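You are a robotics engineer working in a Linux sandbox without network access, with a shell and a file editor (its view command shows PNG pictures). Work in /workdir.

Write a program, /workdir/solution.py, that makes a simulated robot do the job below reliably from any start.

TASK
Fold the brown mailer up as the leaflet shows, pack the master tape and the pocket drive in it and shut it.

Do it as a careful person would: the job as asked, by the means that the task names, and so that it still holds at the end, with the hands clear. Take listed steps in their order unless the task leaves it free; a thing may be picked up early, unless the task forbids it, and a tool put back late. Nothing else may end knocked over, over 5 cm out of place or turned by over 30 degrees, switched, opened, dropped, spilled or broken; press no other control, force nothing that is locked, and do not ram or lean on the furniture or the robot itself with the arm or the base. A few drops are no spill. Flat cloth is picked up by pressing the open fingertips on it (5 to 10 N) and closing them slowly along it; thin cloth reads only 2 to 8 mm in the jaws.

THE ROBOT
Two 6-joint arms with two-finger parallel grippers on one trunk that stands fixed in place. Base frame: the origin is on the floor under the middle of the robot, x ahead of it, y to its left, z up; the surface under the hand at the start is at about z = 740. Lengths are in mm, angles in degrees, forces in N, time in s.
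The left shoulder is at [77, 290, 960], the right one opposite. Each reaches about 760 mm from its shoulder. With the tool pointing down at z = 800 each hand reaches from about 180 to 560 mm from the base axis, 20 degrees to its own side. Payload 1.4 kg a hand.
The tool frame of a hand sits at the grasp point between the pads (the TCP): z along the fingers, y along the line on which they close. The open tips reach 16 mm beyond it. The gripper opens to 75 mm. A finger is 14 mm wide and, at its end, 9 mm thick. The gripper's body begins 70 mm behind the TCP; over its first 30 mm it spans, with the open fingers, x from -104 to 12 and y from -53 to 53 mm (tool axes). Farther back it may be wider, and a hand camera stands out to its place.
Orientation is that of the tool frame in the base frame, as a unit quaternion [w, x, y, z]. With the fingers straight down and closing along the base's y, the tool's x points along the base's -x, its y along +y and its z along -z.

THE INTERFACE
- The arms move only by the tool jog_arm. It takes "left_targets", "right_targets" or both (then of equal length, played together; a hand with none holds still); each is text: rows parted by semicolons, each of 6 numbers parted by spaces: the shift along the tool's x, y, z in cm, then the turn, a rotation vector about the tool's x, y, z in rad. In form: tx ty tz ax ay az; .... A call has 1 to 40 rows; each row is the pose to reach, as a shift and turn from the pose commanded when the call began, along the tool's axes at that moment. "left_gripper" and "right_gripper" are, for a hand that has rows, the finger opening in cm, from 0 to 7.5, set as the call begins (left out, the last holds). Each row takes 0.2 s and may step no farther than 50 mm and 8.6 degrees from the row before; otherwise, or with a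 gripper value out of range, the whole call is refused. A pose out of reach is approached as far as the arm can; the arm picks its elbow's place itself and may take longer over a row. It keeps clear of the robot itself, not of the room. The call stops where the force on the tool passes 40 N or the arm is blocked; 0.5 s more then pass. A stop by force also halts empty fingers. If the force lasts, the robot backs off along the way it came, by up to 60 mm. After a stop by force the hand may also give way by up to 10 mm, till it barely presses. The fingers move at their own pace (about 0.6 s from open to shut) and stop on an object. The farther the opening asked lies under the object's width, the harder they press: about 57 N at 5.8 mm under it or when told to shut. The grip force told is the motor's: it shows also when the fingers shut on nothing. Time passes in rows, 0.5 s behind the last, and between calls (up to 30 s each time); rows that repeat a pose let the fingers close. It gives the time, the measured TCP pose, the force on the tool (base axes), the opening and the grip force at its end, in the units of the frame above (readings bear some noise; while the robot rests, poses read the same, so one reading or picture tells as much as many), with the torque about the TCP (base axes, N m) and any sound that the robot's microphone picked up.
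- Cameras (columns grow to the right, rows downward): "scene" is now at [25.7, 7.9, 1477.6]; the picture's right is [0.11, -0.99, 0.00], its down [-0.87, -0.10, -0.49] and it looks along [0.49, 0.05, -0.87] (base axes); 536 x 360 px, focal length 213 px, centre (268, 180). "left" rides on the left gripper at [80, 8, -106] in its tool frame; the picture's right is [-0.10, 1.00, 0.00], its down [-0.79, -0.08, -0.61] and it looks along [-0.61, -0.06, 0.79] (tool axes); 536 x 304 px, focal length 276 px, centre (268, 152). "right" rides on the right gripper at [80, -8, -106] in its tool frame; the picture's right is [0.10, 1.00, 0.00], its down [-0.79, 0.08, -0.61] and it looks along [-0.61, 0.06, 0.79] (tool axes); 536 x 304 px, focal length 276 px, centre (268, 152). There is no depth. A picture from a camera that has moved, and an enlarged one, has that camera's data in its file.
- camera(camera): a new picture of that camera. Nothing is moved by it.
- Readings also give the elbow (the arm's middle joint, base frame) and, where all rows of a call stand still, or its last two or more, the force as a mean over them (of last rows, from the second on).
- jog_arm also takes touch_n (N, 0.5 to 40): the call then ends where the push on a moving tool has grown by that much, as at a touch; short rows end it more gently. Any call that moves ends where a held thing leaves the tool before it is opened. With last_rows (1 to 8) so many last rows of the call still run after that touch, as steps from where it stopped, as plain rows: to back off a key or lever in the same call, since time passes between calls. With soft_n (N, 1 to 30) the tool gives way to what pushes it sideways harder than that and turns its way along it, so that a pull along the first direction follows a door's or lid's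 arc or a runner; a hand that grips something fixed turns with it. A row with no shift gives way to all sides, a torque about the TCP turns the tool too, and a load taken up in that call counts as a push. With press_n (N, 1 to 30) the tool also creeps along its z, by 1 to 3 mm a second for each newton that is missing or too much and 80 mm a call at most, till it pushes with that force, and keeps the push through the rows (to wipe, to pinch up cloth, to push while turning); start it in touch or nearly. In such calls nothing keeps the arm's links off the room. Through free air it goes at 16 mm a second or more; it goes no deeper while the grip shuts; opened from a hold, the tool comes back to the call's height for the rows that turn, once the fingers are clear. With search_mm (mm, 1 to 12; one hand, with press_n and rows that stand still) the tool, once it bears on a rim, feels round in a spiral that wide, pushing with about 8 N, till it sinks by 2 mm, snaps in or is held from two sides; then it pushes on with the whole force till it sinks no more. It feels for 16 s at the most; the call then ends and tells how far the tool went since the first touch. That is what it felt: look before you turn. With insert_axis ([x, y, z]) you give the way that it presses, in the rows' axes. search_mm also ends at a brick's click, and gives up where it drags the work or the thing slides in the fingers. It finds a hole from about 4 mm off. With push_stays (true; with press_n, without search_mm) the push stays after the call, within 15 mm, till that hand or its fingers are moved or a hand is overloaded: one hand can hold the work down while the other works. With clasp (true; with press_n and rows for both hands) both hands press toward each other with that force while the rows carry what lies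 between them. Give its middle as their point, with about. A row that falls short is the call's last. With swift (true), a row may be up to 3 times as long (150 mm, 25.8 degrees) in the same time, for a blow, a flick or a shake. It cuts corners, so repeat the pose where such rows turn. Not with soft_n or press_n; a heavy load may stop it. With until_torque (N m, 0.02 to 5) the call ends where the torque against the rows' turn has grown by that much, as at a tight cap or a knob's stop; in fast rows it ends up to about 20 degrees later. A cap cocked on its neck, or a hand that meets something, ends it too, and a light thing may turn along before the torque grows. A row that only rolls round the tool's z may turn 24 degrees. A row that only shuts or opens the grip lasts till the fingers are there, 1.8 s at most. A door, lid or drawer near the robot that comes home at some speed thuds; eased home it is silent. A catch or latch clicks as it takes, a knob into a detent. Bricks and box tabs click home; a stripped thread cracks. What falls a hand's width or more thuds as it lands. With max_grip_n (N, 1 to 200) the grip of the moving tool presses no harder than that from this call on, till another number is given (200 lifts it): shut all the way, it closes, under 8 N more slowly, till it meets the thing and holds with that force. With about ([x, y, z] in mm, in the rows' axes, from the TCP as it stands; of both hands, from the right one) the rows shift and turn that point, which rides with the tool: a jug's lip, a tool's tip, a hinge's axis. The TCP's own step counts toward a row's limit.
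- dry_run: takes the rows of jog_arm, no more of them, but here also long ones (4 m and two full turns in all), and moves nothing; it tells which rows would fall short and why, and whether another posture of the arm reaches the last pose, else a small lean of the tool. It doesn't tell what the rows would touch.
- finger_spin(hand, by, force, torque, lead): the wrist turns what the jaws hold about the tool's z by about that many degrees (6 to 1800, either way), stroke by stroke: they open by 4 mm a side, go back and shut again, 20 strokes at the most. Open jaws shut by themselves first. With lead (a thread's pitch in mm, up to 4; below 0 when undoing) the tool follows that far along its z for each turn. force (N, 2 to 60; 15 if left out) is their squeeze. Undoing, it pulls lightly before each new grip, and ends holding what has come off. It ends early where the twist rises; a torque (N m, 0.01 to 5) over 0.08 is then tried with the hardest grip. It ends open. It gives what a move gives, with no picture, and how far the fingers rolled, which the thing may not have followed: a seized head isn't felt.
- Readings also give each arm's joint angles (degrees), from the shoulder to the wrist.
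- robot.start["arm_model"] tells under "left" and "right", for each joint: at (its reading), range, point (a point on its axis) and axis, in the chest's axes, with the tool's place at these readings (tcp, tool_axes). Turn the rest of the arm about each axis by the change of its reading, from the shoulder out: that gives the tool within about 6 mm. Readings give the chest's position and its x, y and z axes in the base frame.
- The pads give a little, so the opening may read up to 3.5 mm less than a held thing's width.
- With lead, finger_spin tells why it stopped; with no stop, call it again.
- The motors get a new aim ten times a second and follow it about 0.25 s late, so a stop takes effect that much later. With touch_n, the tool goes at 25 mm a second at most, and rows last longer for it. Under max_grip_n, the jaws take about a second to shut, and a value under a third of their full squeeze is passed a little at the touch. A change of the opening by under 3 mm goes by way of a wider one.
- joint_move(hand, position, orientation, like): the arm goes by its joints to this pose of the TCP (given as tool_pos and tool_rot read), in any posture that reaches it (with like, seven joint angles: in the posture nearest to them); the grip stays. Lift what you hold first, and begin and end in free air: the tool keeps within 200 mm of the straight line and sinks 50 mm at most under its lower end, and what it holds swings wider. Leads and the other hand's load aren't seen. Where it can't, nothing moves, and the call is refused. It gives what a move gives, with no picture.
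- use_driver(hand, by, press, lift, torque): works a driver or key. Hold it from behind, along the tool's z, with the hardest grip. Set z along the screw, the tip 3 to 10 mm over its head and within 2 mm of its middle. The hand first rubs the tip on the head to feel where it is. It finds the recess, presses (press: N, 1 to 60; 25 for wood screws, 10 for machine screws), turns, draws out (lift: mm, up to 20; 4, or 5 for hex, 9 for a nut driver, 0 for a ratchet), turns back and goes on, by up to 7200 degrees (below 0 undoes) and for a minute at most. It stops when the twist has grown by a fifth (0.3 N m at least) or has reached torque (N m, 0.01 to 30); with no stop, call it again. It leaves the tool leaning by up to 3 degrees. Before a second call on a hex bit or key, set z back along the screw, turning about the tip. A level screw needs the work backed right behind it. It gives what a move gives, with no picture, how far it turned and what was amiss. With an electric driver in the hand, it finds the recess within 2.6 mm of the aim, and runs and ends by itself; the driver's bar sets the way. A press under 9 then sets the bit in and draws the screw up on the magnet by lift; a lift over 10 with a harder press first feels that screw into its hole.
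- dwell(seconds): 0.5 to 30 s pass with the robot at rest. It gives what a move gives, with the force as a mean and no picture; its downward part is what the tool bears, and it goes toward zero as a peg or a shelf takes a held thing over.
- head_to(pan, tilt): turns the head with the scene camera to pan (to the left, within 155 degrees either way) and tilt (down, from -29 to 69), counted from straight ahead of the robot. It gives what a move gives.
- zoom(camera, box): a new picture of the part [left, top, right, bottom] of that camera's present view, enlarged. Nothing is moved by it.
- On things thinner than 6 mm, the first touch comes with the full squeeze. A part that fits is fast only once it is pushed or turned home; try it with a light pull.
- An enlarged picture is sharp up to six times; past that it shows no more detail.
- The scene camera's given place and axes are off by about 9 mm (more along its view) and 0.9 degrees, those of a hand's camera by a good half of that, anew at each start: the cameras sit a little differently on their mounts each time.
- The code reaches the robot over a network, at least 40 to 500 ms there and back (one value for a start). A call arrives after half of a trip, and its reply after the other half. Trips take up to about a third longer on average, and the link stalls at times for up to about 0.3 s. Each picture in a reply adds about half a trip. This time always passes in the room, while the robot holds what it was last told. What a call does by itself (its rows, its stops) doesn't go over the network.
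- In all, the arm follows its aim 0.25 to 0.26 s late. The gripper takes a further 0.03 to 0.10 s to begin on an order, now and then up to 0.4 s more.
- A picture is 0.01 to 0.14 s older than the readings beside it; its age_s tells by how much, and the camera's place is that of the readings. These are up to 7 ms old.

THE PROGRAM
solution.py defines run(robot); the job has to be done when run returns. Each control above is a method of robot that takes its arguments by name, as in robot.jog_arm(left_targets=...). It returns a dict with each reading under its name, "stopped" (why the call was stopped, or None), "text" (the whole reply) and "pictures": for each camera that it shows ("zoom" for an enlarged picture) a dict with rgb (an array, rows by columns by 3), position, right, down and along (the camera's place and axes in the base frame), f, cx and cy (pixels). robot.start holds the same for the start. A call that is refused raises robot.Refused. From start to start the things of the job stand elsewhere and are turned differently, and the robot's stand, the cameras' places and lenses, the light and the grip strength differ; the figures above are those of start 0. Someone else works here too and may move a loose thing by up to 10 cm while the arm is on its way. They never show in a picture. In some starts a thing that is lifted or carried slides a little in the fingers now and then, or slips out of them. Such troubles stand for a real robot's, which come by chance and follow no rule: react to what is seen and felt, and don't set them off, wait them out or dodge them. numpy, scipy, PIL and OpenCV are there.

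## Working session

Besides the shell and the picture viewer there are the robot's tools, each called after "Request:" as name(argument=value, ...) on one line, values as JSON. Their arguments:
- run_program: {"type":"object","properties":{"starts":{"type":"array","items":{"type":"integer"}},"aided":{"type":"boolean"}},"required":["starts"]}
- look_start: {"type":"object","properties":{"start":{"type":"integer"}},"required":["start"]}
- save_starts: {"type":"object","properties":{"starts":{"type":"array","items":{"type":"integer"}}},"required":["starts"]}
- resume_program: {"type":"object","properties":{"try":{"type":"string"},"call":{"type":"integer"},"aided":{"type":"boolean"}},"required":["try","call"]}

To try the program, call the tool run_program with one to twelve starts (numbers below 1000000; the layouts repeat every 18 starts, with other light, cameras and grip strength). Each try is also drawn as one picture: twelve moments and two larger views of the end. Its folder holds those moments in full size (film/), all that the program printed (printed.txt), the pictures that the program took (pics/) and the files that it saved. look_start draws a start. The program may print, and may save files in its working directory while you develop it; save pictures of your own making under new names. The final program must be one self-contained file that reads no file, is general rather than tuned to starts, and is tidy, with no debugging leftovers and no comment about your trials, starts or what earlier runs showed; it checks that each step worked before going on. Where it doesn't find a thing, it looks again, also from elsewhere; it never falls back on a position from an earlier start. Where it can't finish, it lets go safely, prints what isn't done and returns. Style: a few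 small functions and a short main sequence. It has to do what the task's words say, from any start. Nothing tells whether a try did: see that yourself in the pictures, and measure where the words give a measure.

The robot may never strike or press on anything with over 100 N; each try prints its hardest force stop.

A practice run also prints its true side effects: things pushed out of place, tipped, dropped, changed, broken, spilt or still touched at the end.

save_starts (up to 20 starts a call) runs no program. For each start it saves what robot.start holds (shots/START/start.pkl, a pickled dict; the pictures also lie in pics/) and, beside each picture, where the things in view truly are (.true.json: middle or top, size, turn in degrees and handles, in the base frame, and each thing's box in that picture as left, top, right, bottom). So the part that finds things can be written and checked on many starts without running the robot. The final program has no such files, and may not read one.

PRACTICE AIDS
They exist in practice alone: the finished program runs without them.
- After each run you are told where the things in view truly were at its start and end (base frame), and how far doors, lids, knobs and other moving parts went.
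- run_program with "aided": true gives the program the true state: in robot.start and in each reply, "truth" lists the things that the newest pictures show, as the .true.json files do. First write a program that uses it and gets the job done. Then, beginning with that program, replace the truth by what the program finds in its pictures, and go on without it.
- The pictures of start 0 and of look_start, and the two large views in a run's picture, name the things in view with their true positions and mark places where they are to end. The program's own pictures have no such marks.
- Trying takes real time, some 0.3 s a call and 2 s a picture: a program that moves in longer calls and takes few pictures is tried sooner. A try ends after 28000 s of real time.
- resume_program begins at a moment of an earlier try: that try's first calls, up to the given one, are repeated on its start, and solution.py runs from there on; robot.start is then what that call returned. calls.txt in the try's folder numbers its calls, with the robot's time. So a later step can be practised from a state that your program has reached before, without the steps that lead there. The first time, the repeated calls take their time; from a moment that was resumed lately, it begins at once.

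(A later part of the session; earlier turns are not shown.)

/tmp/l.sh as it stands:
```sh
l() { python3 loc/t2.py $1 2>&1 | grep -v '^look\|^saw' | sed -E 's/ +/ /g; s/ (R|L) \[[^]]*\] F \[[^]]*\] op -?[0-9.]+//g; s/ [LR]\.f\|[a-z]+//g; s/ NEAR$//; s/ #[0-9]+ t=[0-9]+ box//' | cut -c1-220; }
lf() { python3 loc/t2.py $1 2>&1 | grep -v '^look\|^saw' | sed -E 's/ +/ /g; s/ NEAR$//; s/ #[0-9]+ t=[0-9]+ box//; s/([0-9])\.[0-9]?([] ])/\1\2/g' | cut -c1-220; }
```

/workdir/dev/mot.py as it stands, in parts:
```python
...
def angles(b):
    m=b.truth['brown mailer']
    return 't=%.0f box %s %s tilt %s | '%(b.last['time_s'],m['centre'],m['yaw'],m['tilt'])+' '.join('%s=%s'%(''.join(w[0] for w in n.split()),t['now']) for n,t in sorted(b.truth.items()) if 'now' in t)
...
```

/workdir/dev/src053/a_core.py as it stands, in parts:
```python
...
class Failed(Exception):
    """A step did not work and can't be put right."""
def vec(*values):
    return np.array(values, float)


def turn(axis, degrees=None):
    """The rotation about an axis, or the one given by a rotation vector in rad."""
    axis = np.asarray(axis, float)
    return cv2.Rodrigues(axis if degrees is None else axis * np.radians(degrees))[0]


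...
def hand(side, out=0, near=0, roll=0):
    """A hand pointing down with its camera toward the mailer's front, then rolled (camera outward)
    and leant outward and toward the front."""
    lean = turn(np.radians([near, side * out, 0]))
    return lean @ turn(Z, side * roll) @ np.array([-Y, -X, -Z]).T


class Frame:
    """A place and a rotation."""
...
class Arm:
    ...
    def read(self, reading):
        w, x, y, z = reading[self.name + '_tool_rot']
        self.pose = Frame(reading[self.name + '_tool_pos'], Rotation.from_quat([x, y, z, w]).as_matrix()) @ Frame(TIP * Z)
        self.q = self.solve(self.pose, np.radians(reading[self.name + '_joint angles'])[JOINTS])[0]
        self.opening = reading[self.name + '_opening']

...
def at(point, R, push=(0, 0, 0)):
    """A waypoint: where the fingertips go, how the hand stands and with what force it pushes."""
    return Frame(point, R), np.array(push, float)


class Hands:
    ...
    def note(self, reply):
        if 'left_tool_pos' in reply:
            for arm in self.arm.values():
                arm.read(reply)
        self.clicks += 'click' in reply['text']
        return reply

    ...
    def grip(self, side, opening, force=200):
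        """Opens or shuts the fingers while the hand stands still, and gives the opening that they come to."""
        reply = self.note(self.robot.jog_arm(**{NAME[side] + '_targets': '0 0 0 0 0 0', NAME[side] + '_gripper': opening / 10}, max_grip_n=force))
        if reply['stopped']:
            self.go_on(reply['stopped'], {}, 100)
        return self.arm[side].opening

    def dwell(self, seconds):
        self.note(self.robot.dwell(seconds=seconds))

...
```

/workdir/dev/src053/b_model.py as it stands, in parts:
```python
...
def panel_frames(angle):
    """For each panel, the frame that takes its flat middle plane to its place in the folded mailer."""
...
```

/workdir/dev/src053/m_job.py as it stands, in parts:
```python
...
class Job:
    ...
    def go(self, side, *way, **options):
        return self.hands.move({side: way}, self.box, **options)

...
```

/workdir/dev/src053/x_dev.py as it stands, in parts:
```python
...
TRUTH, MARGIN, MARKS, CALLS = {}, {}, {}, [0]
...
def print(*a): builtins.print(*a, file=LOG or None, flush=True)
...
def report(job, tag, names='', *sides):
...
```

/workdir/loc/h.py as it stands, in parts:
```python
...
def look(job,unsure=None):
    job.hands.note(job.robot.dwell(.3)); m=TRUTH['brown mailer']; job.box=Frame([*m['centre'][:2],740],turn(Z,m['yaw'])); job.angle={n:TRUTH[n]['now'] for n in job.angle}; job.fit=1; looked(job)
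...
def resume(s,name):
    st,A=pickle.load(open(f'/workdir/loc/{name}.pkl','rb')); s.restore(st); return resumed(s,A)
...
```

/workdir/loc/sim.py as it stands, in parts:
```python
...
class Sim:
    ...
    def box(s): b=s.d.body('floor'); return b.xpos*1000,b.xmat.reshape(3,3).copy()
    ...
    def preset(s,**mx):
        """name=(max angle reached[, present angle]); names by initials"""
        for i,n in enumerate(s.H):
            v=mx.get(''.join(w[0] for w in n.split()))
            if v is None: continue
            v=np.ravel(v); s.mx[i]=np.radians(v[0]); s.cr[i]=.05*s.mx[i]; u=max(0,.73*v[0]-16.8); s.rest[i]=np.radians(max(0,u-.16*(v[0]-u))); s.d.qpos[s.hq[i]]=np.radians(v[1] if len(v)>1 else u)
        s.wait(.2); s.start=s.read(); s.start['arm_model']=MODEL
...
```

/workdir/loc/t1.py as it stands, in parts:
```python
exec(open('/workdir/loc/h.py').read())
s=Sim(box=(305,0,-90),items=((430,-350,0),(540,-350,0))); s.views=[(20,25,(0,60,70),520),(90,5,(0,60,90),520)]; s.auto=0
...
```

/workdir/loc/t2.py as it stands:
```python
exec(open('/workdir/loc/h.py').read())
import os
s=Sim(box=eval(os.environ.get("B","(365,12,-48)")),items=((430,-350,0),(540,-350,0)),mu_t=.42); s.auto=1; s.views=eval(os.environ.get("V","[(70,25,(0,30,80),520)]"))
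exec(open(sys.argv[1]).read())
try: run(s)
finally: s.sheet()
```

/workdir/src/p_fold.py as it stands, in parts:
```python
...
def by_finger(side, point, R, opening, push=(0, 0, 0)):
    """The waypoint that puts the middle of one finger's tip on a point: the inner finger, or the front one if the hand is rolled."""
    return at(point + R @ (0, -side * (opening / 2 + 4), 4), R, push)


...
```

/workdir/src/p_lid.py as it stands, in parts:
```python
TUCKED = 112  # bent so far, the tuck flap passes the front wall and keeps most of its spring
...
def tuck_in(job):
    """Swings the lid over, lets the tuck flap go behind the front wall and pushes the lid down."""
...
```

```bash
cd /workdir; cat loc/h.py; sed -n 1,200p loc/sim.py
```

```text
import sys,time,glob,pickle,os; sys.path.insert(0,'/workdir/loc')
import sim as SM
from sim import Sim
def _rd(s,stopped=None,_o=Sim.read):
    r=_o(s,stopped); r['chest position']=[0,0,960]; r['chest axes']=[[1,0,0],[0,1,0],[0,0,1]]; return r
Sim.read=_rd
MODEL=SM.MODEL; STATE=None
SRC=os.environ.get('SRC','/workdir/src')
for f in ['a_core','b_model','c_see','d_table','m_job','x_dev','n_step']+[p[13:-3] for p in sorted(glob.glob('/workdir/src/[op]_*.py'))]: exec(compile(open(f'{SRC}/{f}.py').read(),f,'exec'))
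FLEX=0.
def look(job,unsure=None):
    job.hands.note(job.robot.dwell(.3)); m=TRUTH['brown mailer']; job.box=Frame([*m['centre'][:2],740],turn(Z,m['yaw'])); job.angle={n:TRUTH[n]['now'] for n in job.angle}; job.fit=1; looked(job)
Job.hand_picture=lambda job,side: None
def resume(s,name):
    st,A=pickle.load(open(f'/workdir/loc/{name}.pkl','rb')); s.restore(st); return resumed(s,A)
def fresh(s):
    job=Job(s); look(job); return job
class FakeTable(Table):
    def __init__(self, front=float(os.environ.get('FRONT', 200))):
        self.points = vec(450, 0, 740) + np.insert(np.mgrid[-700:701:CELL, -700:701:CELL], 2, 0, axis=0).T
        x, y = self.points[..., 0], self.points[..., 1]
        self.edge = np.float32(np.minimum(x - front, np.minimum(y + 470, 450 - y))); self.taken = (x > front + 450) & (np.abs(y) < 130) | (y < -515)
_jinit = Job.__init__
def _j(self, robot):
    _jinit(self, robot); self.table = FakeTable()
    if 'T' in os.environ: vars(self.table).update(pickle.load(open('/workdir/runs/048_start%s/table.pkl' % os.environ['T'], 'rb')))
    for l in [l for l in open('/workdir/runs/048_start%s/log.txt' % os.environ['T']) if l.startswith('saw')][:2] if 'T' in os.environ else []: self.table.forget(vec(*map(float, re.search(r'\[([^]]*)\]', l)[1].split())), 85)
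Job.__init__ = _j
def _true_item(job, name):
    job.hands.note(job.robot.dwell(.1)); t = TRUTH[name]; return Frame(vec(*t['centre']) - ITEMS[name] * Z / 2, turn(Z, t['yaw']))
def see_items(job, names):
    make_way(job, 1, high=True); make_way(job, 1)
    for name in names: job.items[name] = _true_item(job, name)
def find_item(picture, name, near, reach, labelled=True):
    item = _true_item(JOB[0], name); return (.8 if np.linalg.norm((item.p - near)[:2]) < reach * 1.2 else .2), item
JOB = [None]
def _j2(self, robot): _j(self, robot); JOB[0] = self
Job.__init__ = _j2
Job.close_up = lambda job, *a: None
"""My own rough MuJoCo stand-in for the robot and the mailer (design aid only)."""
import numpy as np, mujoco, cv2, os, sys
from scipy.spatial import ConvexHull
_d=os.path.dirname(os.path.abspath(__file__))
exec(open(_d+'/../dev/kin.py').read()); exec(open(_d+'/../dev/model.py').read())
def S(v,k=1e-3): return ' '.join('%.6g'%(x*k) for x in np.ravel(v))
def mir(P,sx=1,sy=1): return [(x*sx,y*sy) for x,y in P]
def rect(x0,x1,y0,y1): return [(x0,y0),(x1,y0),(x1,y1),(x0,y1)]
EAR=[(80,55),(123,55),(127,59),(127,94),(102,109),(80,110.4)]
WING=[(72,115),(79,116),(90,120.5),(99,126.5),(107,134),(116,145),(124,157),(124,187.5),(72,205.5)]
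TUCK=[(67.5,212.3),(67.5,251),(65.5,259),(60,265),(52,267)]
PAN={'floor':(None,(0,0),None,0,[rect(-74,74,-51.5,51.5)]+[mir(r,s) for s in(1,-1) for r in(rect(74,83.3,11,51.5),rect(74,83.3,-51.5,-11),rect(78.8,83.3,-11,11))]),
 'front wall':('floor',(0,-51.5),(-1,0,0),160,[rect(-80,80,-102,-51.5),[(-80,-102),(-6,-102),(-11,-112.3),(-80,-112.3)],[(80,-102),(6,-102),(11,-112.3),(80,-112.3)]]),
 'back wall':('floor',(0,51.5),(1,0,0),160,[rect(-80,80,51.5,112.3)]),
 'lid':('back wall',(0,112.3),(1,0,0),144,[rect(-72,72,112.3,212.3)]),
 'tuck flap':('lid',(0,212.3),(1,0,0),135,[TUCK+mir(TUCK,-1)])}
for n,s in(('right',1),('left',-1)):
    ax=(0,-s,0)
    PAN[n+' front ear']=('front wall',(80*s,0),ax,55,[mir(EAR,s,-1)])
    PAN[n+' back ear']=('back wall',(80*s,0),ax,55,[mir(EAR,s)])
    PAN[n+' lid wing']=('lid',(72*s,0),ax,90,[mir(WING,s)])
    PAN[n+' outer wall']=('floor',(83.3*s,0),ax,103,[mir([(83.3,-51.5),(89,-53),(144.3,-53),(144.3,53),(89,53),(83.3,51.5)],s)])
    PAN[n+' wall top']=(n+' outer wall',(144.3*s,0),ax,98,[mir(rect(144.3,151.1,-49,49),s)])
    PAN[n+' inner wall']=(n+' wall top',(151.1*s,0),ax,98,[mir([(151.1,-49),(209.5,-45.5),(209.5,45.5),(151.1,49)],s)])
def boxv(x0,x1,y0,y1,z0,z1): return np.array([(x,y,z) for x in(x0,x1) for y in(y0,y1) for z in(z0,z1)],float)
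def cylv(a,b,r,n=10):
    a=np.array(a,float);b=np.array(b,float);d=(b-a)/np.linalg.norm(b-a);u=np.cross(d,[.3,.5,.8]);u/=np.linalg.norm(u);v=np.cross(d,u)
    return np.array([e+r*(np.cos(t)*u+np.sin(t)*v) for e in(a,b) for t in np.arange(n)*2*np.pi/n])
def finger(s,tt=8.):
    lay=lambda z,x0,x1,t,y0=0,c=0:[(x0,s*y0,z),(x1,s*y0,z),(x0+c,s*t,z),(x1-c*.3,s*t,z)]
    return [np.array(lay(16,-7,7,tt)+lay(-4,-24,7,9.5,0,4)),np.array(lay(-4,-24,6.5,9.5,.3,4)+lay(-42,-66,8,18,2,6)+lay(-62,-70,9,22,3,6)),np.array(lay(-42,-66,-40,18,2)+lay(-54,-100,-40,18,3)+lay(-70,-100,9,22,3))]
def handv(side):
    return [np.r_[boxv(-104,12,-22,22,-100,-70),boxv(-80,-8,-53,53,-100,-74)],cylv((-44,0,-100),(-44,0,-195),30),boxv(70,100,8*side-13,8*side+13,-130,-102),boxv(0,75,8*side-5,8*side+5,-125,-115)]
from guard import gdist,DIRS
class Refused(Exception): pass
class Sim:
    Refused=Refused
    def __init__(s,box=(340,0,-90),seed=0,err=0.,mu_t=.5,mu_c=.4,mu_f=1.,items=((330,-300,0),(440,-300,0)),tt=8.,tab=1.5,kscale=1.):
        s.rng=rng=np.random.default_rng(seed); s.kin={h:Kin(MODEL[h]) for h in('left','right')}; s.meshes={}; s.tabF=tab
        def G(name,V,cls,rgb,extra=''):
            s.meshes[name]=np.array(V,float); return f'<geom name="{name}" type="mesh" mesh="{name}" class="{cls}" rgba="{S(rgb,1)} 1" {extra}/>'
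        def panel(n):
            par,piv,ax,L,polys=PAN[n]
            g=''.join(G(f'{n}#{i}',[(x,y,z) for x,y in P for z in(-1.5,1.5)],'card',(.85,.65,.4)) for i,P in enumerate(polys))
            j='<freejoint name="floor"/>' if par is None else f'<joint name="{n}" pos="{S([*piv,0])}" axis="{S(ax,1)}" range="-3.0 3.05" armature="2e-5" damping="{.006*L/160}" frictionloss="{.028*L/160}" solimpfriction=".9999 .9999 .001" solreffriction=".004 1" stiffness="1"/>'
            pos=f'pos="{S([box[0],box[1],741.55])}" euler="0 0 {np.radians(box[2])}"' if par is None else ''
            return f'<body name="{n}" {pos}>{j}{g}'+''.join(panel(c) for c in PAN if PAN[c][0]==n)+'</body>'
        arms='';act='';eq=''
        for h,k in s.kin.items():
            side=1 if h=='left' else -1; T=lambda V:np.array(V)@k.R0.T+k.tcp; x=''
            for i,(m,c) in enumerate(zip((.3,1.4,1.,.47,.4,.5),(k.pt[1],(k.pt[1]+k.pt[2])/2,(k.pt[2]+k.pt[3])/2,k.pt[3],k.pt[5],T([-44,0,-90])))):
                x+=f'<body name="{h}{i}" gravcomp="1"><inertial pos="{S(c)}" mass="{m}" diaginertia="{S([m*.002]*3,1)}"/><joint name="{h}{i}" pos="{S(k.pt[i])}" axis="{S(k.ax[i],1)}" ref="{k.at[i]}" range="{S(k.rng[i]+[-.03,.03],1)}" armature="{.032 if i<3 else .002}" frictionloss="{.6 if i<3 else .08}" damping="{5 if i<3 else 1}" solimpfriction=".999 .999 .001"/>'
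                act+=f'<position name="{h}{i}" joint="{h}{i}" kp="{KP[i]}"/>'
                if i==2: x+=G(f'{h} forearm',cylv(k.pt[2],k.pt[3],32),h,(.9,.9,.9))
                if i==3: x+=G(f'{h} j4',cylv(k.pt[3]-k.ax[3]*55,k.pt[3]+k.ax[3]*55,28),h,(.3,.3,.3))+G(f'{h} j5',cylv(k.pt[4],k.pt[4]-k.ax[4]*55*np.sign(k.ax[4]@(k.pt[5]-k.pt[4])),30),h,(.3,.3,.3))
            x+=''.join(G(f'{h} '+nm,T(V),h,(.35,.35,.4)) for nm,V in zip(('body','motor','camera','stalk'),handv(side)))
            for f in(1,-1):
                x+=f'<body name="{h} f{f}" gravcomp="1"><inertial pos="{S(k.tcp)}" mass=".05" diaginertia="1e-4 1e-4 1e-4"/><joint name="{h} f{f}" type="slide" axis="{S(k.R0[:,1]*f,1)}" range="0 .0375" armature="1" damping="100" solreflimit=".004 1" solimplimit=".99 .999 .001"/>'+''.join(G(f'{h} finger{f}#{i}',T(V),h,(.3,.4,.6) if h=='left' else (.6,.35,.35),f'priority="1" friction="{mu_f} .003 .0001"') for i,V in enumerate(finger(f,tt)))+'</body>'
            act+=f'<position name="{h} g" joint="{h} f1" kp="40000" forcerange="-114 114"/>'; eq+=f'<joint joint1="{h} f1" joint2="{h} f-1" solref=".004 1" solimp=".99 .999 .001"/>'
            arms+=x+'</body>'*6
        its=''.join(f'<body name="{n}" pos="{S([p[0],p[1],740.1+d[2]/2])}" euler="0 0 {np.radians(p[2])}"><freejoint name="{n}"/>'+G(n,boxv(*np.ravel([(-a/2,a/2) for a in d])),'item',c,f'mass="{m}"')+'</body>' for (n,d,c,m),p in zip((('master tape',(80,58,17),(.9,.3,.3),.05),('pocket drive',(88,46,16),(.2,.3,.9),.07)),items))
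        card=panel('floor')
        xml=f'''<mujoco><compiler angle="radian"/><option timestep=".002" integrator="implicitfast" cone="elliptic" impratio="10" noslip_iterations="0"><flag multiccd="enable"/></option>
<default><geom solref=".004 1" solimp=".99 .999 .0005"/><default class="card"><geom density="170" friction="{mu_c}" contype="1" conaffinity="15"/></default><default class="item"><geom friction=".4" contype="1" conaffinity="15"/></default>
<default class="left"><geom contype="2" conaffinity="13" friction=".6"/></default><default class="right"><geom contype="4" conaffinity="11" friction=".6"/></default></default>
<asset>{"".join(f'<mesh name="{n}" vertex="{S(V)}"/>' for n,V in s.meshes.items())}</asset>
<worldbody><geom name="table" type="plane" size="2 2 .1" pos="0 0 .74" friction="{mu_t}" contype="8" conaffinity="7"/>{card}{its}{arms}</worldbody><equality>{eq}</equality><actuator>{act}</actuator></mujoco>'''
        s.m=m=mujoco.MjModel.from_xml_string(xml); s.d=d=mujoco.MjData(m)
        s.H=[n for n in PAN if n!='floor']; s.hj=np.array([m.joint(n).id for n in s.H]); s.hq=m.jnt_qposadr[s.hj]; s.hv=m.jnt_dofadr[s.hj]
        s.L=np.array([PAN[n][3] for n in s.H])/160.*kscale; s.mx=np.zeros(len(s.H)); s.rest=np.zeros(len(s.H)); s.latched={'left':False,'right':False}
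        s.aq={h:np.array([m.joint(f'{h}{i}').qposadr[0] for i in range(6)]) for h in s.kin}; s.ac={h:np.array([m.actuator(f'{h}{i}').id for i in range(6)]) for h in s.kin}
        s.off={h:np.radians(rng.normal(size=6)*[.3,.3,.3,1.5,1.5,1.5])*err for h in s.kin}
        s.aim={};s.cmd={};s.grip={h:75. for h in s.kin};s.g=dict(s.grip);s.gmax={h:57. for h in s.kin}
        for h,k in s.kin.items():
            s.cmd[h]=(np.array([300,200 if h=='left' else -200,960.]),np.diag([-1,1,-1.])); q,_=k.ik(*s.cmd[h],np.radians([30,10,90,75,90,30])); s.aim[h]=q
            d.qpos[s.aq[h]]=q+s.off[h]; d.ctrl[s.ac[h]]=q+s.off[h]
            for f in(1,-1): d.joint(f'{h} f{f}').qpos=.0375
        s.faces={}; s.film=[]; s.filmdt=None; s.nextfilm=0; s.sound=[]; s.hits={}; s.views=None; s.maxF=0
        s.wait(.1); s.start=s.read(); s.start['arm_model']=MODEL
    def creases(s):
        a=s.d.qpos[s.hq]; s.mx=np.maximum(s.mx,np.abs(a))
        s.cr=getattr(s,'cr',0*a); s.cr+=(.05*s.mx-s.cr)*.002*(np.abs(a)>s.mx-.14)*(s.mx>.5)
        w=np.radians(np.minimum(np.maximum(np.degrees(s.mx),16),16.8+.32*np.degrees(s.mx)))-s.cr
        Mp=np.interp(np.degrees(s.mx),[0,30,90,140],[.25,.25,.21,.235])-.056; k=np.minimum(1.5,Mp/np.maximum(np.minimum(s.mx,w),1e-3)); w=w+.028/k
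        s.rest=np.clip(s.rest,a-w,a+w)
        s.m.jnt_stiffness[s.hj]=k*s.L; s.m.qpos_spring[s.hq]=s.rest
    def tabs(s):
        d=s.d; fl=d.body('floor'); R=fl.xmat.reshape(3,3); d.qfrc_applied[:]=0
        for n,sg in(('left',-1),('right',1)):
            b=d.body(n+' inner wall'); P=b.xpos+b.xmat.reshape(3,3)@[.2115*sg,0,0]; p=R.T@(P-fl.xpos)*1000; x=p[0]*sg; F=0
            Fz=0
            if p[2]<2 and 74.8<x<85 and not s.latched[n]: s.latched[n]=True; s.sound.append('click')
            if s.latched[n]:
                for k in(' outer wall',' wall top',' inner wall'): i=s.H.index(n+k); s.m.jnt_stiffness[s.hj[i]]=4; s.m.qpos_spring[s.hq[i]]=np.pi/2
    def wait(s,t):
        m,d=s.m,s.d
        for _ in range(int(round(t/.008))):
            for h in s.kin:
                d.ctrl[s.ac[h]]+=(s.aim[h]+s.off[h]-d.ctrl[s.ac[h]])*.008/.13
                s.g[h]+=np.clip(s.grip[h]-s.g[h],-1,1); a=m.actuator(h+' g'); d.ctrl[a.id]=(s.g[h] if s.g[h]>.1 else -6)/2000; a.forcerange=[-2*s.gmax[h],2*s.gmax[h]]
            s.creases(); s.tabs(); mujoco.mj_step(m,d,4)
            if s.filmdt and d.time>=s.nextfilm: s.nextfilm=d.time+s.filmdt; s.snap()
        s.note_hits()
    def contacts(s,minF=.15,skip=True):
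        out={}; f=np.zeros(6)
        for i in range(s.d.ncon):
            c=s.d.contact[i]; a,b=sorted(s.m.geom(g).name for g in c.geom); mujoco.mj_contactForce(s.m,s.d,i,f)
            if skip and 'table' in(a,b) and not any(w in a+b for w in('finger','camera','body')): continue
            sh=lambda n:n if 'finger' in n else n.split('#')[0]
            out[sh(a),sh(b)]=out.get((sh(a),sh(b)),0)+f[0]
        return {k:round(v,1) for k,v in out.items() if v>minF}
    def note_hits(s):
        for (a,b),v in s.contacts(.3).items():
            if any(w in a+'|'+b for w in('camera','stalk','body','motor',' j4',' j5','forearm')) or ('finger' in a and 'finger' in b): s.hits[a,b]=max(s.hits.get((a,b),0),v)
    def watch(s):
        W={}
        for name,V in s.meshes.items():
            b=s.d.body(int(s.m.geom(name).bodyid[0])); k=name.split('#')[0]
            k=''.join(w[0] for w in k.split()) if k in PAN and k!='floor' else name.replace('left ','L.').replace('right ','R.') if name[:5] in('left ','right') and k not in PAN else k
            W.setdefault(k,[]).append(V@b.xmat.reshape(3,3).T+b.xpos*1000)
        W['plate']=[boxv(22,178,-400,400,847,853)]
        for h,side in(('left','L'),('right','R')): W[side+'.j4']=[np.concatenate(W[side+'.j4']).mean(0)+(np.concatenate(W[side+'.j4'])-np.concatenate(W[side+'.j4']).mean(0))*1.15]
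        P={k:np.float32(np.concatenate(v))@DIRS.T for k,v in W.items()}; hs=[k for k in P if k[1:2]=='.']; cs=[k for k in P if k not in hs]
        D=(np.array([P[k].min(0) for k in hs])[:,None]-np.array([P[k].max(0) for k in cs])[None]).max(2); near=s.__dict__.setdefault('near',{})
        for i,h in enumerate(hs):
            fin='finger' in h; key=h[:2]+('f' if fin else h[2:])
            for j,c in enumerate(cs):
                if D[i,j]<(25 if c=='plate' else 3 if fin else 14) and not(fin and c=='floor'): near[key,c]=min(near.get((key,c),99),D[i,j])
            z=np.concatenate(W[h])[:,2].min()-740
            if not fin and z<14: near[key,'table']=min(near.get((key,'table'),99),z)
    def opening(s,h): return float(s.d.joint(h+' f1').qpos[0]+s.d.joint(h+' f-1').qpos[0])*1000
    def true_tool(s,h): return s.kin[h].fk(s.d.qpos[s.aq[h]])
    def box(s): b=s.d.body('floor'); return b.xpos*1000,b.xmat.reshape(3,3).copy()
    def angles(s): return dict(zip(s.H,np.degrees(s.d.qpos[s.hq])))
    def truth(s):
        T=[]
        for n,b in(('brown mailer','floor'),('master tape',)*2,('pocket drive',)*2):
            b=s.d.body(b);R=b.xmat.reshape(3,3); T.append(dict(name=n,centre=(b.xpos*1000).round(1).tolist(),yaw=round(float(np.degrees(np.arctan2(R[1,0],R[0,0]))),1),tilt=round(float(np.degrees(np.arccos(min(1,R[2,2])))))))
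        return T+[dict(name='brown mailer '+n,now=round(float(a),1)) for n,a in s.angles().items()]
    def F(s,h):
        k=s.kin[h]; q=s.d.qpos[s.aq[h]]; w=np.array([1,1,1,6,6,6.])
        return -np.linalg.lstsq(jac(k,q,np.zeros(3)).T*w[:,None],KP*(s.d.ctrl[s.ac[h]]-q)*w,rcond=None)[0]
    def read(s,stopped=None):
        r=dict(time_s=s.d.time,stopped=stopped,text='sound: '+' '.join(s.sound) if s.sound else '',truth=s.truth(),pictures={}); s.sound=[]
        for h,k in s.kin.items():
            q=s.d.qpos[s.aq[h]]-s.off[h]; p,R=k.fk(q)
            r.update({h+'_tool_pos':p.tolist(),h+'_tool_rot':R2q(R),h+'_contact_force':s.F(h).round(1).tolist(),h+'_opening':round(s.opening(h),1),h+'_grasp_force':abs(float(s.d.actuator(h+' g').force[0]))/2,h+'_joint angles':np.degrees(np.insert(q,2,0)).tolist()})
        return r
    def jog_arm(s,**a):
        s.wait(.12); rows={}
        for h in s.kin:
            if h+'_targets' in a:
                v=np.array([[float(x) for x in r.split()] for r in a[h+'_targets'].split(';')]); p0,R0=s.cmd[h]
                rows[h]=[(p0+R0@r[:3]*10,R0@rv(r[3:])) for r in v]; assert len(v)<=40
                for (p,R),(p2,R2) in zip([s.cmd[h]]+rows[h],rows[h]):
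                    if np.linalg.norm(p2-p)>50.01 or np.linalg.norm(log(R.T@R2))>.1502: raise Refused('step')
                if h+'_gripper' in a: s.grip[h]=a[h+'_gripper']*10
                if 'max_grip_n' in a: s.gmax[h]=min(57,a['max_grip_n'])
        for i in range(max(map(len,rows.values()))):
            p0=dict(s.cmd)
            for t in(.5,1):
                for h,v in rows.items():
                    (pa,Ra),(pb,Rb)=p0[h],v[i]; s.cmd[h]=(pa+(pb-pa)*t,Ra@rv(log(Ra.T@Rb)*t)); s.aim[h],_=s.kin[h].ik(*s.cmd[h],s.aim[h])
                s.wait(.1)
                if t==1:
                    s.watch()
                    g=gdist(s.kin,s.aim['left'],s.aim['right']); s.guard=min(getattr(s,'guard',(99,'')),g)
                for h in rows:
                    f=np.linalg.norm(s.F(h)); s.maxF=max(s.maxF,f)
                    if f>45:
                        for g in rows: s.aim[g]=s.d.qpos[s.aq[g]]-s.off[g]; s.cmd[g]=s.kin[g].fk(s.aim[g])
                        s.wait(.5); return s.read('force')
        s.wait(1.1 if '0 0 0 0 0 0' in map(str,a.values()) else .5); return s.read()
    def dwell(s,seconds):
        s.wait(min(seconds,1))
        for _ in range(int(max(0,seconds-1)/.008)): s.creases()
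        return s.read()
    def joint_move(s,hand,position,orientation,like=None):
        from scipy.spatial.transform import Rotation
        h=hand; w,x,y,z=orientation; s.cmd[h]=(np.array(position,float),Rotation.from_quat([x,y,z,w]).as_matrix()); q0=s.aim[h]; q,_=s.kin[h].ik(*s.cmd[h],q0)
        for t in np.linspace(0,1,10): s.aim[h]=q0+(q-q0)*t; s.wait(.1)
        s.wait(.4); return s.read()
    def camera(s,camera): r=s.read(); r['pictures'][camera]=None; return r
    def zoom(s,camera,box): r=s.read(); r['pictures']['zoom']=None; return r
    def save(s):
        import copy
        return copy.deepcopy((s.d.qpos,s.d.qvel,s.d.ctrl,s.d.time,s.mx,s.rest,s.aim,s.cmd,s.grip,s.g,s.gmax,s.latched,s.cr))
    def restore(s,st):
        import copy
        qp,qv,ct,s.d.time,s.mx,s.rest,s.aim,s.cmd,s.grip,s.g,s.gmax,s.latched,*cr=copy.deepcopy(st); s.cr=cr[0] if cr else 0*s.mx; s.d.qpos[:]=qp;s.d.qvel[:]=qv;s.d.ctrl[:]=ct; s.wait(.02); s.start=s.read(); s.start['arm_model']=MODEL
    def preset(s,**mx):
        """name=(max angle reached[, present angle]); names by initials"""
        for i,n in enumerate(s.H):
            v=mx.get(''.join(w[0] for w in n.split()))
            if v is None: continue
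            v=np.ravel(v); s.mx[i]=np.radians(v[0]); s.cr[i]=.05*s.mx[i]; u=max(0,.73*v[0]-16.8); s.rest[i]=np.radians(max(0,u-.16*(v[0]-u))); s.d.qpos[s.hq[i]]=np.radians(v[1] if len(v)>1 else u)
        s.wait(.2); s.start=s.read(); s.start['arm_model']=MODEL
    def render(s,az,el,at=(0,0,50),span=380,W=400,Hh=300):
        """az 0: seen from the box's front"""
        o,B=s.box(); yaw=np.arctan2(B[1,0],B[0,0]); B=rot((0,0,1),yaw); a,e=np.radians([az,el])
```

```bash
cd /workdir; cat > loc/b1.py <<'EOF'
# batch test of tuck_in: python3 loc/b1.py  (env CODE = file with overrides)
exec(open('/workdir/loc/h.py').read())
import multiprocessing as mp
if 'CODE' in os.environ: exec(open(os.environ['CODE']).read())
def one(case):
    dy, dz, mu, pre = case
    s = Sim(mu_t=.42, mu_f=mu); s.quiet = 1
    job = resume(s, 'wings'); s.preset(**{**dict(llw=(172, 99), rlw=(172, 99)), **pre}); job.hands.dwell(1)
    out = []
    def look_(job, unsure=None):
        job.hands.note(job.robot.dwell(.3)); m = TRUTH['brown mailer']; job.box = Frame([*m['centre'][:2], 740], turn(Z, m['yaw'])) @ Frame((0, dy, dz)); job.angle = {n: TRUTH[n]['now'] for n in job.angle}
    def rep(job, tag, names='', *sides):
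        a = s.angles(); p, R = s.box(); tilt = np.degrees(np.arccos(min(1, R[2, 2])))
        if tag in TAGS: out.append('%s %.0f/%.0f/%.0f%s' % (tag.replace(' ', ''), a['back wall'], a['lid'], a['tuck flap'], ' T%.0f' % tilt if tilt > 2 else ''))
    globals()['look'] = look_; globals()['report'] = rep
    look_(job); p0 = s.box()[0].copy(); a = s.angles(); out.append('%.0f/%.0f/%.0f' % (a['back wall'], a['lid'], a['tuck flap']))
    try: tuck_in(job)
    except Failed as e: out.append('FAILED')
    return '%3d %3d %.1f ' % case[:3] + ' | '.join(out) + ' moved %.0f' % np.linalg.norm(s.box()[0] - p0)
TAGS = os.environ.get('TAGS', 'push 1,push 2,push 78,push 108,straddle,lid 24,lid 58,lid 70,tucked').split(',')
CASES = [(dy, dz, mu, pre) for mu, pre in ((1., dict(tf=(112, 52))), (.8, dict(tf=(108, 48)))) for dy, dz in ((0, 0), (7, 0), (-7, 0), (4, 4), (-4, -4))]
with mp.Pool(2) as P:
    for r in P.map(one, CASES, 1): builtins.print(r)
EOF
time python3 loc/b1.py
```

```text
  0   0 1.0 85/1/52 | push78 84/2/80 | push108 85/5/105 | straddle 84/4/112 | lid24 91/27/105 | lid58 91/60/94 | lid70 91/71/81 | tucked 90/48/54 moved 6
  7   0 1.0 85/1/52 | push78 84/2/77 | push108 85/5/98 | straddle 84/3/105 | lid24 91/27/97 | lid58 91/64/79 | lid70 91/74/77 | tucked 90/48/53 moved 8
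 -7   0 1.0 85/1/52 | push78 85/3/82 | push108 86/6/109 | straddle 85/5/115 | lid24 91/22/115 | lid58 91/55/112 | lid70 91/65/106 | tucked 91/92/88 moved 12
  4   4 1.0 85/1/52 | push78 84/2/75 | push108 84/5/101 | straddle 84/3/107 | lid24 91/27/100 | lid58 91/60/90 | lid70 91/70/80 | tucked 89/48/55 moved 10
 -4  -4 1.0 85/1/52 | push78 85/3/83 | push108 87/6/108 | straddle 86/5/115 | lid24 91/27/111 | lid58 91/59/97 | lid70 91/69/91 | tucked 90/48/55 moved 6
  0   0 0.8 85/1/48 | push78 84/3/79 | push108 85/6/103 | straddle 84/5/110 | lid24 91/27/104 | lid58 91/60/94 | lid70 91/70/80 | tucked 90/48/52 moved 6
  7   0 0.8 85/1/48 | push78 85/3/74 | push108 85/5/94 | straddle 84/4/101 | lid24 91/27/93 | lid58 91/62/78 | lid70 91/72/76 | tucked 90/48/51 moved 10
 -7   0 0.8 85/1/48 | push78 85/3/81 | push108 86/6/107 | straddle 85/5/114 | lid24 91/22/115 | lid58 91/54/112 | lid70 91/65/107 | tucked 91/92/88 moved 11
  4   4 0.8 85/1/48 | push78 84/2/73 | push108 85/5/97 | straddle 84/3/104 | lid24 91/27/95 | lid58 91/60/86 | lid70 91/69/78 | tucked 90/48/50 moved 12
 -4  -4 0.8 85/1/48 | push78 85/3/82 | push108 87/6/107 | straddle 86/5/115 | lid24 91/27/110 | lid58 91/59/97 | lid70 91/70/88 | tucked 90/48/54 moved 4
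real	0m58.960s
user	1m54.538s
sys	0m0.232s
```

```bash
cd /workdir; . /tmp/l.sh; cat > loc/a25.py <<'EOF'
def main(job):
    job.robot.preset(llw=(172, 99), rlw=(172, 99), tf=(112,52)); job.hands.dwell(1)
    job.angle.update({n: TRUTH[n]['now'] for n in job.angle if n in TRUTH})
    look(job)
    tuck_in(job)
EOF
V="[(-90,0,(0,10,110),260)]" M=wings lf loc/a25.py | wc -l; sed -n 200,240p loc/sim.py
```

```text
13
        o,B=s.box(); yaw=np.arctan2(B[1,0],B[0,0]); B=rot((0,0,1),yaw); a,e=np.radians([az,el])
        f=B@[-np.sin(a)*np.cos(e),np.cos(a)*np.cos(e),-np.sin(e)]; r=B@[np.cos(a),np.sin(a),0]; dn=np.cross(f,r); c=o+B@at; k=W/span
        im=np.full((Hh,W,3),(200,215,205),np.uint8); zb=np.full((Hh,W),1e9,'f'); ids=np.zeros((Hh,W),np.int32); n=0; light=np.array([-.3,.45,.85])
        for name,V in s.meshes.items():
            if name not in s.faces:
                h=ConvexHull(V); F={}
                for sx,eq in zip(h.simplices,h.equations): F.setdefault(tuple(eq.round(2)),set()).update(sx)
                s.faces[name]=[(np.array(e[:3]),np.array(list(ix))) for e,ix in F.items()]
            g=s.m.geom(name); b=s.d.body(int(g.bodyid[0])); R=b.xmat.reshape(3,3); P=V@R.T+b.xpos*1000-c; U=np.c_[P@r*k+W/2,P@dn*k+Hh/2]; D=P@f
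            for fi,(nr,ix) in enumerate(s.faces[name]):
                nw=R@nr; n+=1
                if nw@f>-.02: continue
                u=U[ix]; x0,y0=np.maximum(np.floor(u.min(0)).astype(int),0); x1,y1=np.minimum(np.ceil(u.max(0)).astype(int)+1,[W,Hh])
                if x1<=x0 or y1<=y0: continue
                mk=np.zeros((y1-y0,x1-x0),np.uint8); cv2.fillConvexPoly(mk,cv2.convexHull(((u-[x0,y0])*16).astype(np.int32)),1,8,4)
                yy,xx=np.mgrid[y0:y1,x0:x1]; z=np.clip(D[ix[0]]-((xx-u[0,0])*(nw@r)+(yy-u[0,1])*(nw@dn))/k/(nw@f),D[ix].min(),D[ix].max())
                w=(mk>0)&(z<zb[y0:y1,x0:x1]); zb[y0:y1,x0:x1][w]=z[w]; ids[y0:y1,x0:x1][w]=b.id
                col=g.rgba[2::-1]*(.62+.38*(nw@light))*255
                if name.split('#')[0] in PAN and nr[2]<-.5: col=col*[.8,.8,.9]
                im[y0:y1,x0:x1][w]=np.clip(col,0,255)
        ed=np.zeros((Hh,W),bool); ed[1:]|=ids[1:]!=ids[:-1]; ed[:,1:]|=ids[:,1:]!=ids[:,:-1]; im[ed]=im[ed]//2
        cv2.putText(im,'%.1f'%s.d.time,(2,12),0,.4,(0,0,0)); return im
    def snap(s,tag=''):
        ims=[s.render(*v) for v in (s.views or [(25,35)])]; cv2.putText(ims[0],str(tag),(45,12),0,.45,(0,0,160)); s.film+=ims
    def sheet(s,cols=4,path=None):
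        if not s.film: s.snap()
        F=s.film+[s.film[0]*0]*(-len(s.film)%cols); cv2.imwrite(path or _d+'/../pics/s.png',np.vstack([np.hstack(F[i:i+cols]) for i in range(0,len(F),cols)])); s.film=[]
```

View /workdir/pics/s.png

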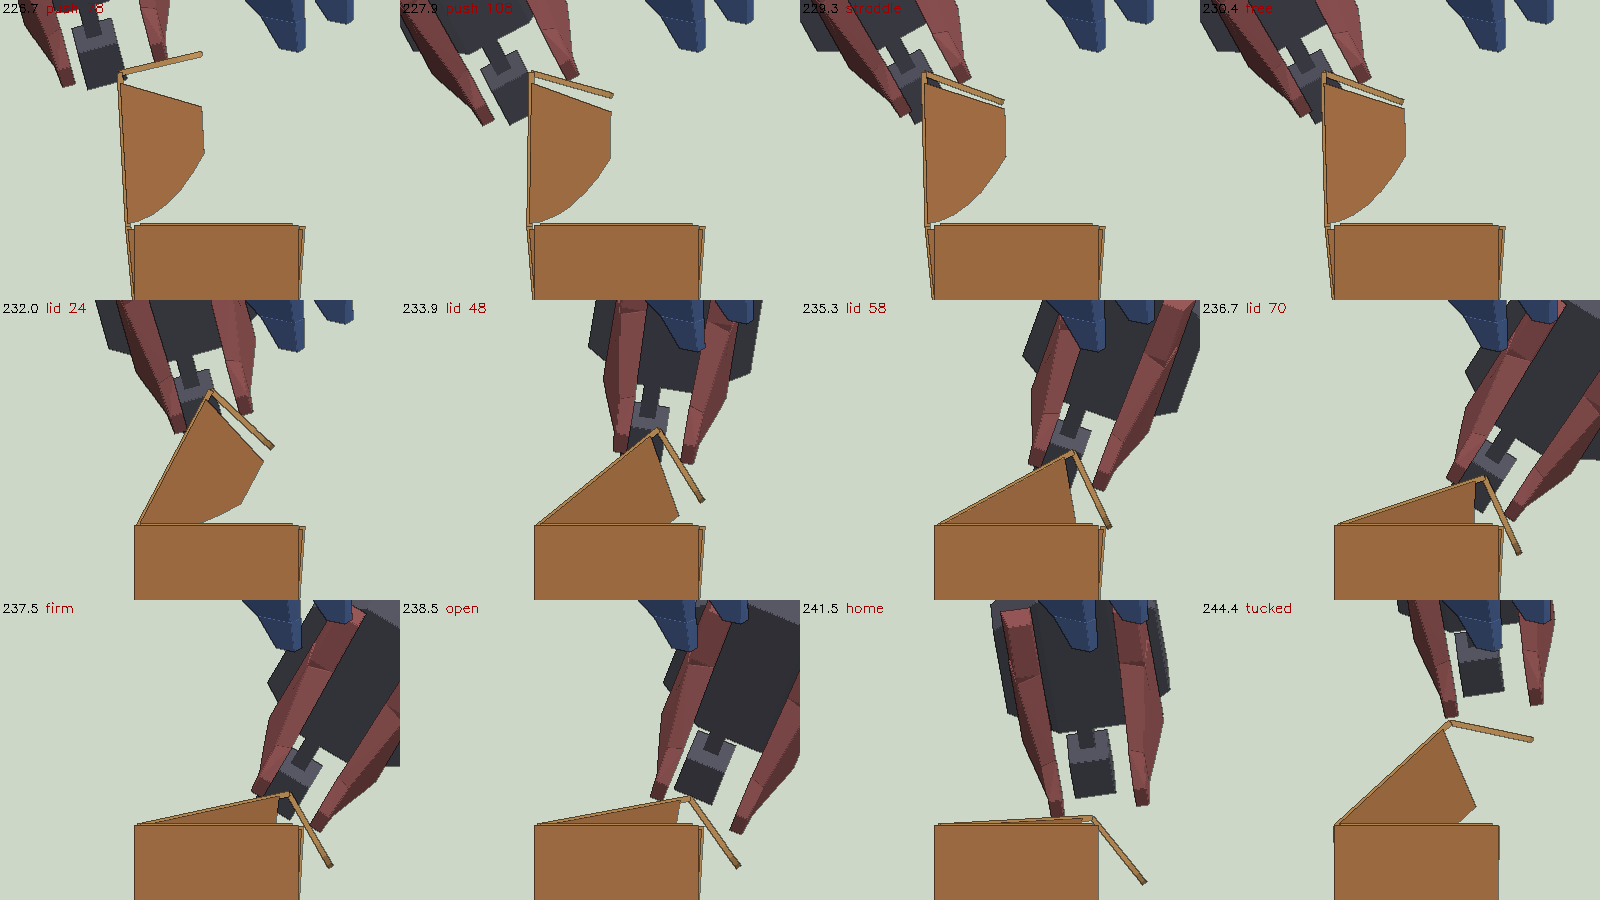

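```bash
cd /workdir; cat > /tmp/c1.py <<'EOF'
OP=float(os.environ.get('OP',31)); GF=float(os.environ.get('GF',10)); RR=eval(os.environ.get('RR','(40,34)')); GV=eval(os.environ.get('GV','(0,7,4)'))
def behind_tuck(job, angle, opening, gap=0, push=(0, 0, 0), radius=34, give=0):
    frame = panel_frames({**job.angle, 'tuck flap': angle, 'lid': job.angle['lid'] + give})['tuck flap']
    R = turn(X, job.angle['lid'] * (job.angle['lid'] > 12) + np.interp(angle, [40, TUCKED], [0, -30])) @ hand(1, 55, 0, 90)
    return by_finger(1, frame((18, 212 + radius, -gap - np.interp(angle, [0, 60], [6.5, 10]))), R, opening, frame.R @ push)
def straddle(job):
    opening, first = 54, behind_tuck(job, 56, 54, 18, radius=RR[0])[0]
    job.go(1, at(first(-70 * Z), first.R), at(first.p, first.R), speed=200, grip=opening)
    job.gripping.add(1)
    for k, part in enumerate(np.split(np.linspace(56, TUCKED - 2, 8), 2)):
        job.go(1, *[behind_tuck(job, a, opening, 0, np.interp(a, [54, 80], [0, 5.5]) * vec(0, -np.interp(a, [70, 105], [.6, 0]), 1), np.interp(a, [56, 110], RR), np.interp(a, [56, 70, 110], GV)) for a in part], speed=45)
        report(job, 'push %d' % (k + 1), 'bw l tf', 1)
    job.hands.grip(1, OP, GF)
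    report(job, 'straddle', 'bw l tf', 1)
    look(job)
    if job.angle['tuck flap'] < 96:
        raise Failed('the tuck flap slipped from the fingers')
EOF
CODE=/tmp/c1.py python3 loc/b1.py; echo; OP=36 GF=200 CODE=/tmp/c1.py python3 loc/b1.py
```

```text
  0   0 1.0 85/1/52 | push1 86/4/94 | push2 86/5/112 | straddle 84/5/115 | lid24 91/17/115 | lid58 91/54/114 | lid70 91/67/113 | tucked 91/92/88 moved 5
  7   0 1.0 85/1/52 | push1 85/4/91 | push2 85/4/109 | straddle 84/3/115 | lid24 91/23/115 | lid58 91/58/113 | lid70 91/71/112 | tucked 91/92/88 moved 4
 -7   0 1.0 85/1/52 | push1 87/4/95 | push2 87/5/113 | straddle 86/5/115 | lid24 91/19/115 | lid58 91/54/115 | lid70 91/66/115 | tucked 91/92/88 moved 9
  4   4 1.0 85/1/52 | push1 85/4/90 | push2 85/4/109 | straddle 84/3/115 | lid24 91/17/114 | lid58 91/54/113 | lid70 91/67/111 | tucked 91/92/88 moved 6
 -4  -4 1.0 85/1/52 | push1 87/5/98 | push2 88/6/115 | straddle 87/5/115 | lid24 91/20/115 | lid58 91/55/115 | lid70 91/67/115 | tucked 91/92/88 moved 7
  0   0 0.8 85/1/48 | push1 86/5/92 | push2 86/5/111 | straddle 84/5/115 | lid24 91/18/115 | lid58 91/54/114 | lid70 91/68/113 | tucked 91/92/88 moved 4
  7   0 0.8 85/1/48 | push1 85/4/89 | push2 85/4/107 | straddle 84/3/115 | lid24 91/23/115 | lid58 91/58/113 | lid70 91/71/112 | tucked 91/92/88 moved 3
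 -7   0 0.8 85/1/48 | push1 87/5/94 | push2 87/5/113 | straddle 86/5/115 | lid24 91/20/115 | lid58 91/54/115 | lid70 91/65/115 | tucked 91/92/88 moved 8
  4   4 0.8 85/1/48 | push1 85/4/89 | push2 85/4/108 | straddle 84/3/115 | lid24 91/18/113 | lid58 91/55/111 | lid70 91/68/110 | tucked 91/92/88 moved 5
 -4  -4 0.8 85/1/48 | push1 87/5/96 | push2 88/6/115 | straddle 87/6/115 | lid24 91/20/115 | lid58 91/55/115 | lid70 91/67/115 | tucked 91/92/88 moved 5

  0   0 1.0 85/1/52 | push1 86/4/94 | push2 86/5/112 | straddle 84/5/115 | lid24 91/21/115 | lid58 91/55/114 | lid70 91/67/112 | tucked 91/92/88 moved 5
  7   0 1.0 85/1/52 | push1 85/4/91 | push2 85/4/109 | straddle 84/4/115 | lid24 91/27/110 | lid58 91/61/104 | lid70 90/72/98 | tucked 91/92/88 moved 8
 -7   0 1.0 85/1/52 | push1 87/4/95 | push2 87/5/113 | straddle 86/5/115 | lid24 91/20/115 | lid58 91/54/115 | lid70 91/65/113 | tucked 91/92/88 moved 9
  4   4 1.0 85/1/52 | push1 85/4/90 | push2 85/4/109 | straddle 84/3/115 | lid24 91/22/115 | lid58 91/56/115 | lid70 91/69/113 | tucked 91/92/88 moved 6
 -4  -4 1.0 85/1/52 | push1 87/5/98 | push2 88/6/115 | straddle 86/6/115 | lid24 91/20/115 | lid58 91/55/113 | lid70 91/66/112 | tucked 91/92/88 moved 7
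  0   0 0.8 85/1/48 | push1 86/5/92 | push2 86/5/111 | straddle 84/5/115 | lid24 91/21/115 | lid58 91/55/114 | lid70 91/67/112 | tucked 91/92/88 moved 5
  7   0 0.8 85/1/48 | push1 85/4/89 | push2 85/4/107 | straddle 84/4/115 | lid24 91/27/109 | lid58 91/61/102 | lid70 90/72/98 | tucked 91/92/88 moved 6
 -7   0 0.8 85/1/48 | push1 87/5/94 | push2 87/5/113 | straddle 86/5/115 | lid24 91/20/115 | lid58 91/54/115 | lid70 91/65/112 | tucked 91/92/88 moved 7
  4   4 0.8 85/1/48 | push1 85/4/89 | push2 85/4/108 | straddle 84/3/115 | lid24 91/22/115 | lid58 91/56/115 | lid70 91/68/113 | tucked 91/92/88 moved 5
 -4  -4 0.8 85/1/48 | push1 87/5/96 | push2 88/6/115 | straddle 86/6/115 | lid24 91/20/115 | lid58 91/55/113 | lid70 91/66/111 | tucked 91/92/88 moved 7
```

```bash
cd /workdir; cat > /tmp/c1b.py <<'EOF'
exec(open('/tmp/c1.py').read())
MORE=[(13,0,1.,dict(tf=(108,48),bw=(146,82))),(-13,0,1.,dict(tf=(108,48),bw=(146,82))),(-10,-5,1.,dict(tf=(118,58),bw=(146,82))),(-10,5,1.,dict(tf=(118,58))),(0,0,.65,dict(tf=(108,46),bw=(146,82))),(6,0,.65,dict(tf=(108,46),bw=(146,82))),
 (0,0,1.,dict(tf=(112,52),llw=(165,90),rlw=(165,90))),(-7,0,1.,dict(tf=(112,52),llw=(165,90),rlw=(165,90))),(7,0,1.,dict(tf=(112,52),l=(40,12))),(-7,0,1.,dict(tf=(112,52),l=(40,12))),(0,8,1.,dict(tf=(112,52))),(0,-8,1.,dict(tf=(112,52)))]
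EOF
sed -i 's/^with mp.Pool/CASES = globals().get("MORE", CASES)\nwith mp.Pool/' loc/b1.py; CODE=/tmp/c1b.py python3 loc/b1.py
```

```text
 13   0 1.0 83/1/48 | push1 85/3/83 | push2 85/3/98 | straddle 84/2/106 | lid24 91/25/99 | lid58 91/65/76 | lid70 91/74/73 | tucked 91/48/49 moved 15
-13   0 1.0 83/1/48 | push1 87/4/94 | push2 88/5/113 | straddle 87/4/115 | lid24 91/21/115 | lid58 91/54/115 | lid70 91/64/115 | tucked 91/92/88 moved 17
-10  -5 1.0 83/1/58 | push1 88/4/100 | push2 89/5/115 | straddle 89/5/115 | lid24 91/22/115 | lid58 91/56/115 | lid70 91/67/115 | tucked 91/92/88 moved 14
-10   5 1.0 85/1/58 | push1 86/4/94 | push2 86/5/112 | straddle 85/4/115 | lid24 91/18/115 | lid58 91/52/115 | lid70 91/63/115 | tucked 91/92/88 moved 12
  0   0 0.7 83/1/47 | push1 86/4/91 | push2 86/4/109 | straddle 84/4/115 | lid24 91/20/112 | lid58 91/56/110 | lid70 91/69/109 | tucked 91/92/88 moved 4
  6   0 0.7 83/1/47 | push1 86/3/88 | push2 86/4/106 | straddle 84/2/115 | lid24 91/24/113 | lid58 91/59/112 | lid70 91/71/107 | tucked 91/92/88 moved 2
  0   0 1.0 85/1/52 | push1 86/4/94 | push2 86/5/112 | straddle 84/4/122 | lid24 91/17/121 | lid58 91/52/121 | lid70 91/65/120 | tucked 91/92/88 moved 5
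 -7   0 1.0 85/1/52 | push1 87/5/95 | push2 87/5/113 | straddle 86/0/131 | lid24 91/19/132 | lid58 91/52/131 | lid70 91/63/131 | tucked 91/88/91 moved 11
  7   0 1.0 85/12/52 | push1 84/20/91 | push2 84/27/105 T4 | straddle 84/30/115 T9 | lid24 84/23/115 T3 | lid58 88/42/115 | lid70 88/55/115 | tucked 89/48/58 moved 8
 -7   0 1.0 85/12/52 | push1 84/19/93 | push2 84/22/110 | straddle 84/21/115 | lid24 84/24/115 | lid58 91/50/115 | lid70 91/62/115 | tucked 91/92/88 moved 4
  0   8 1.0 85/1/52 | push1 85/3/89 | push2 85/3/108 | straddle 84/3/115 | lid24 91/16/115 | lid58 91/53/115 | lid70 91/65/115 | tucked 91/92/88 moved 8
  0  -8 1.0 85/1/52 | push1 88/5/99 | push2 88/6/115 | straddle 86/6/115 | lid24 91/21/114 | lid58 91/57/112 | lid70 91/69/109 | tucked 91/92/88 moved 5
```

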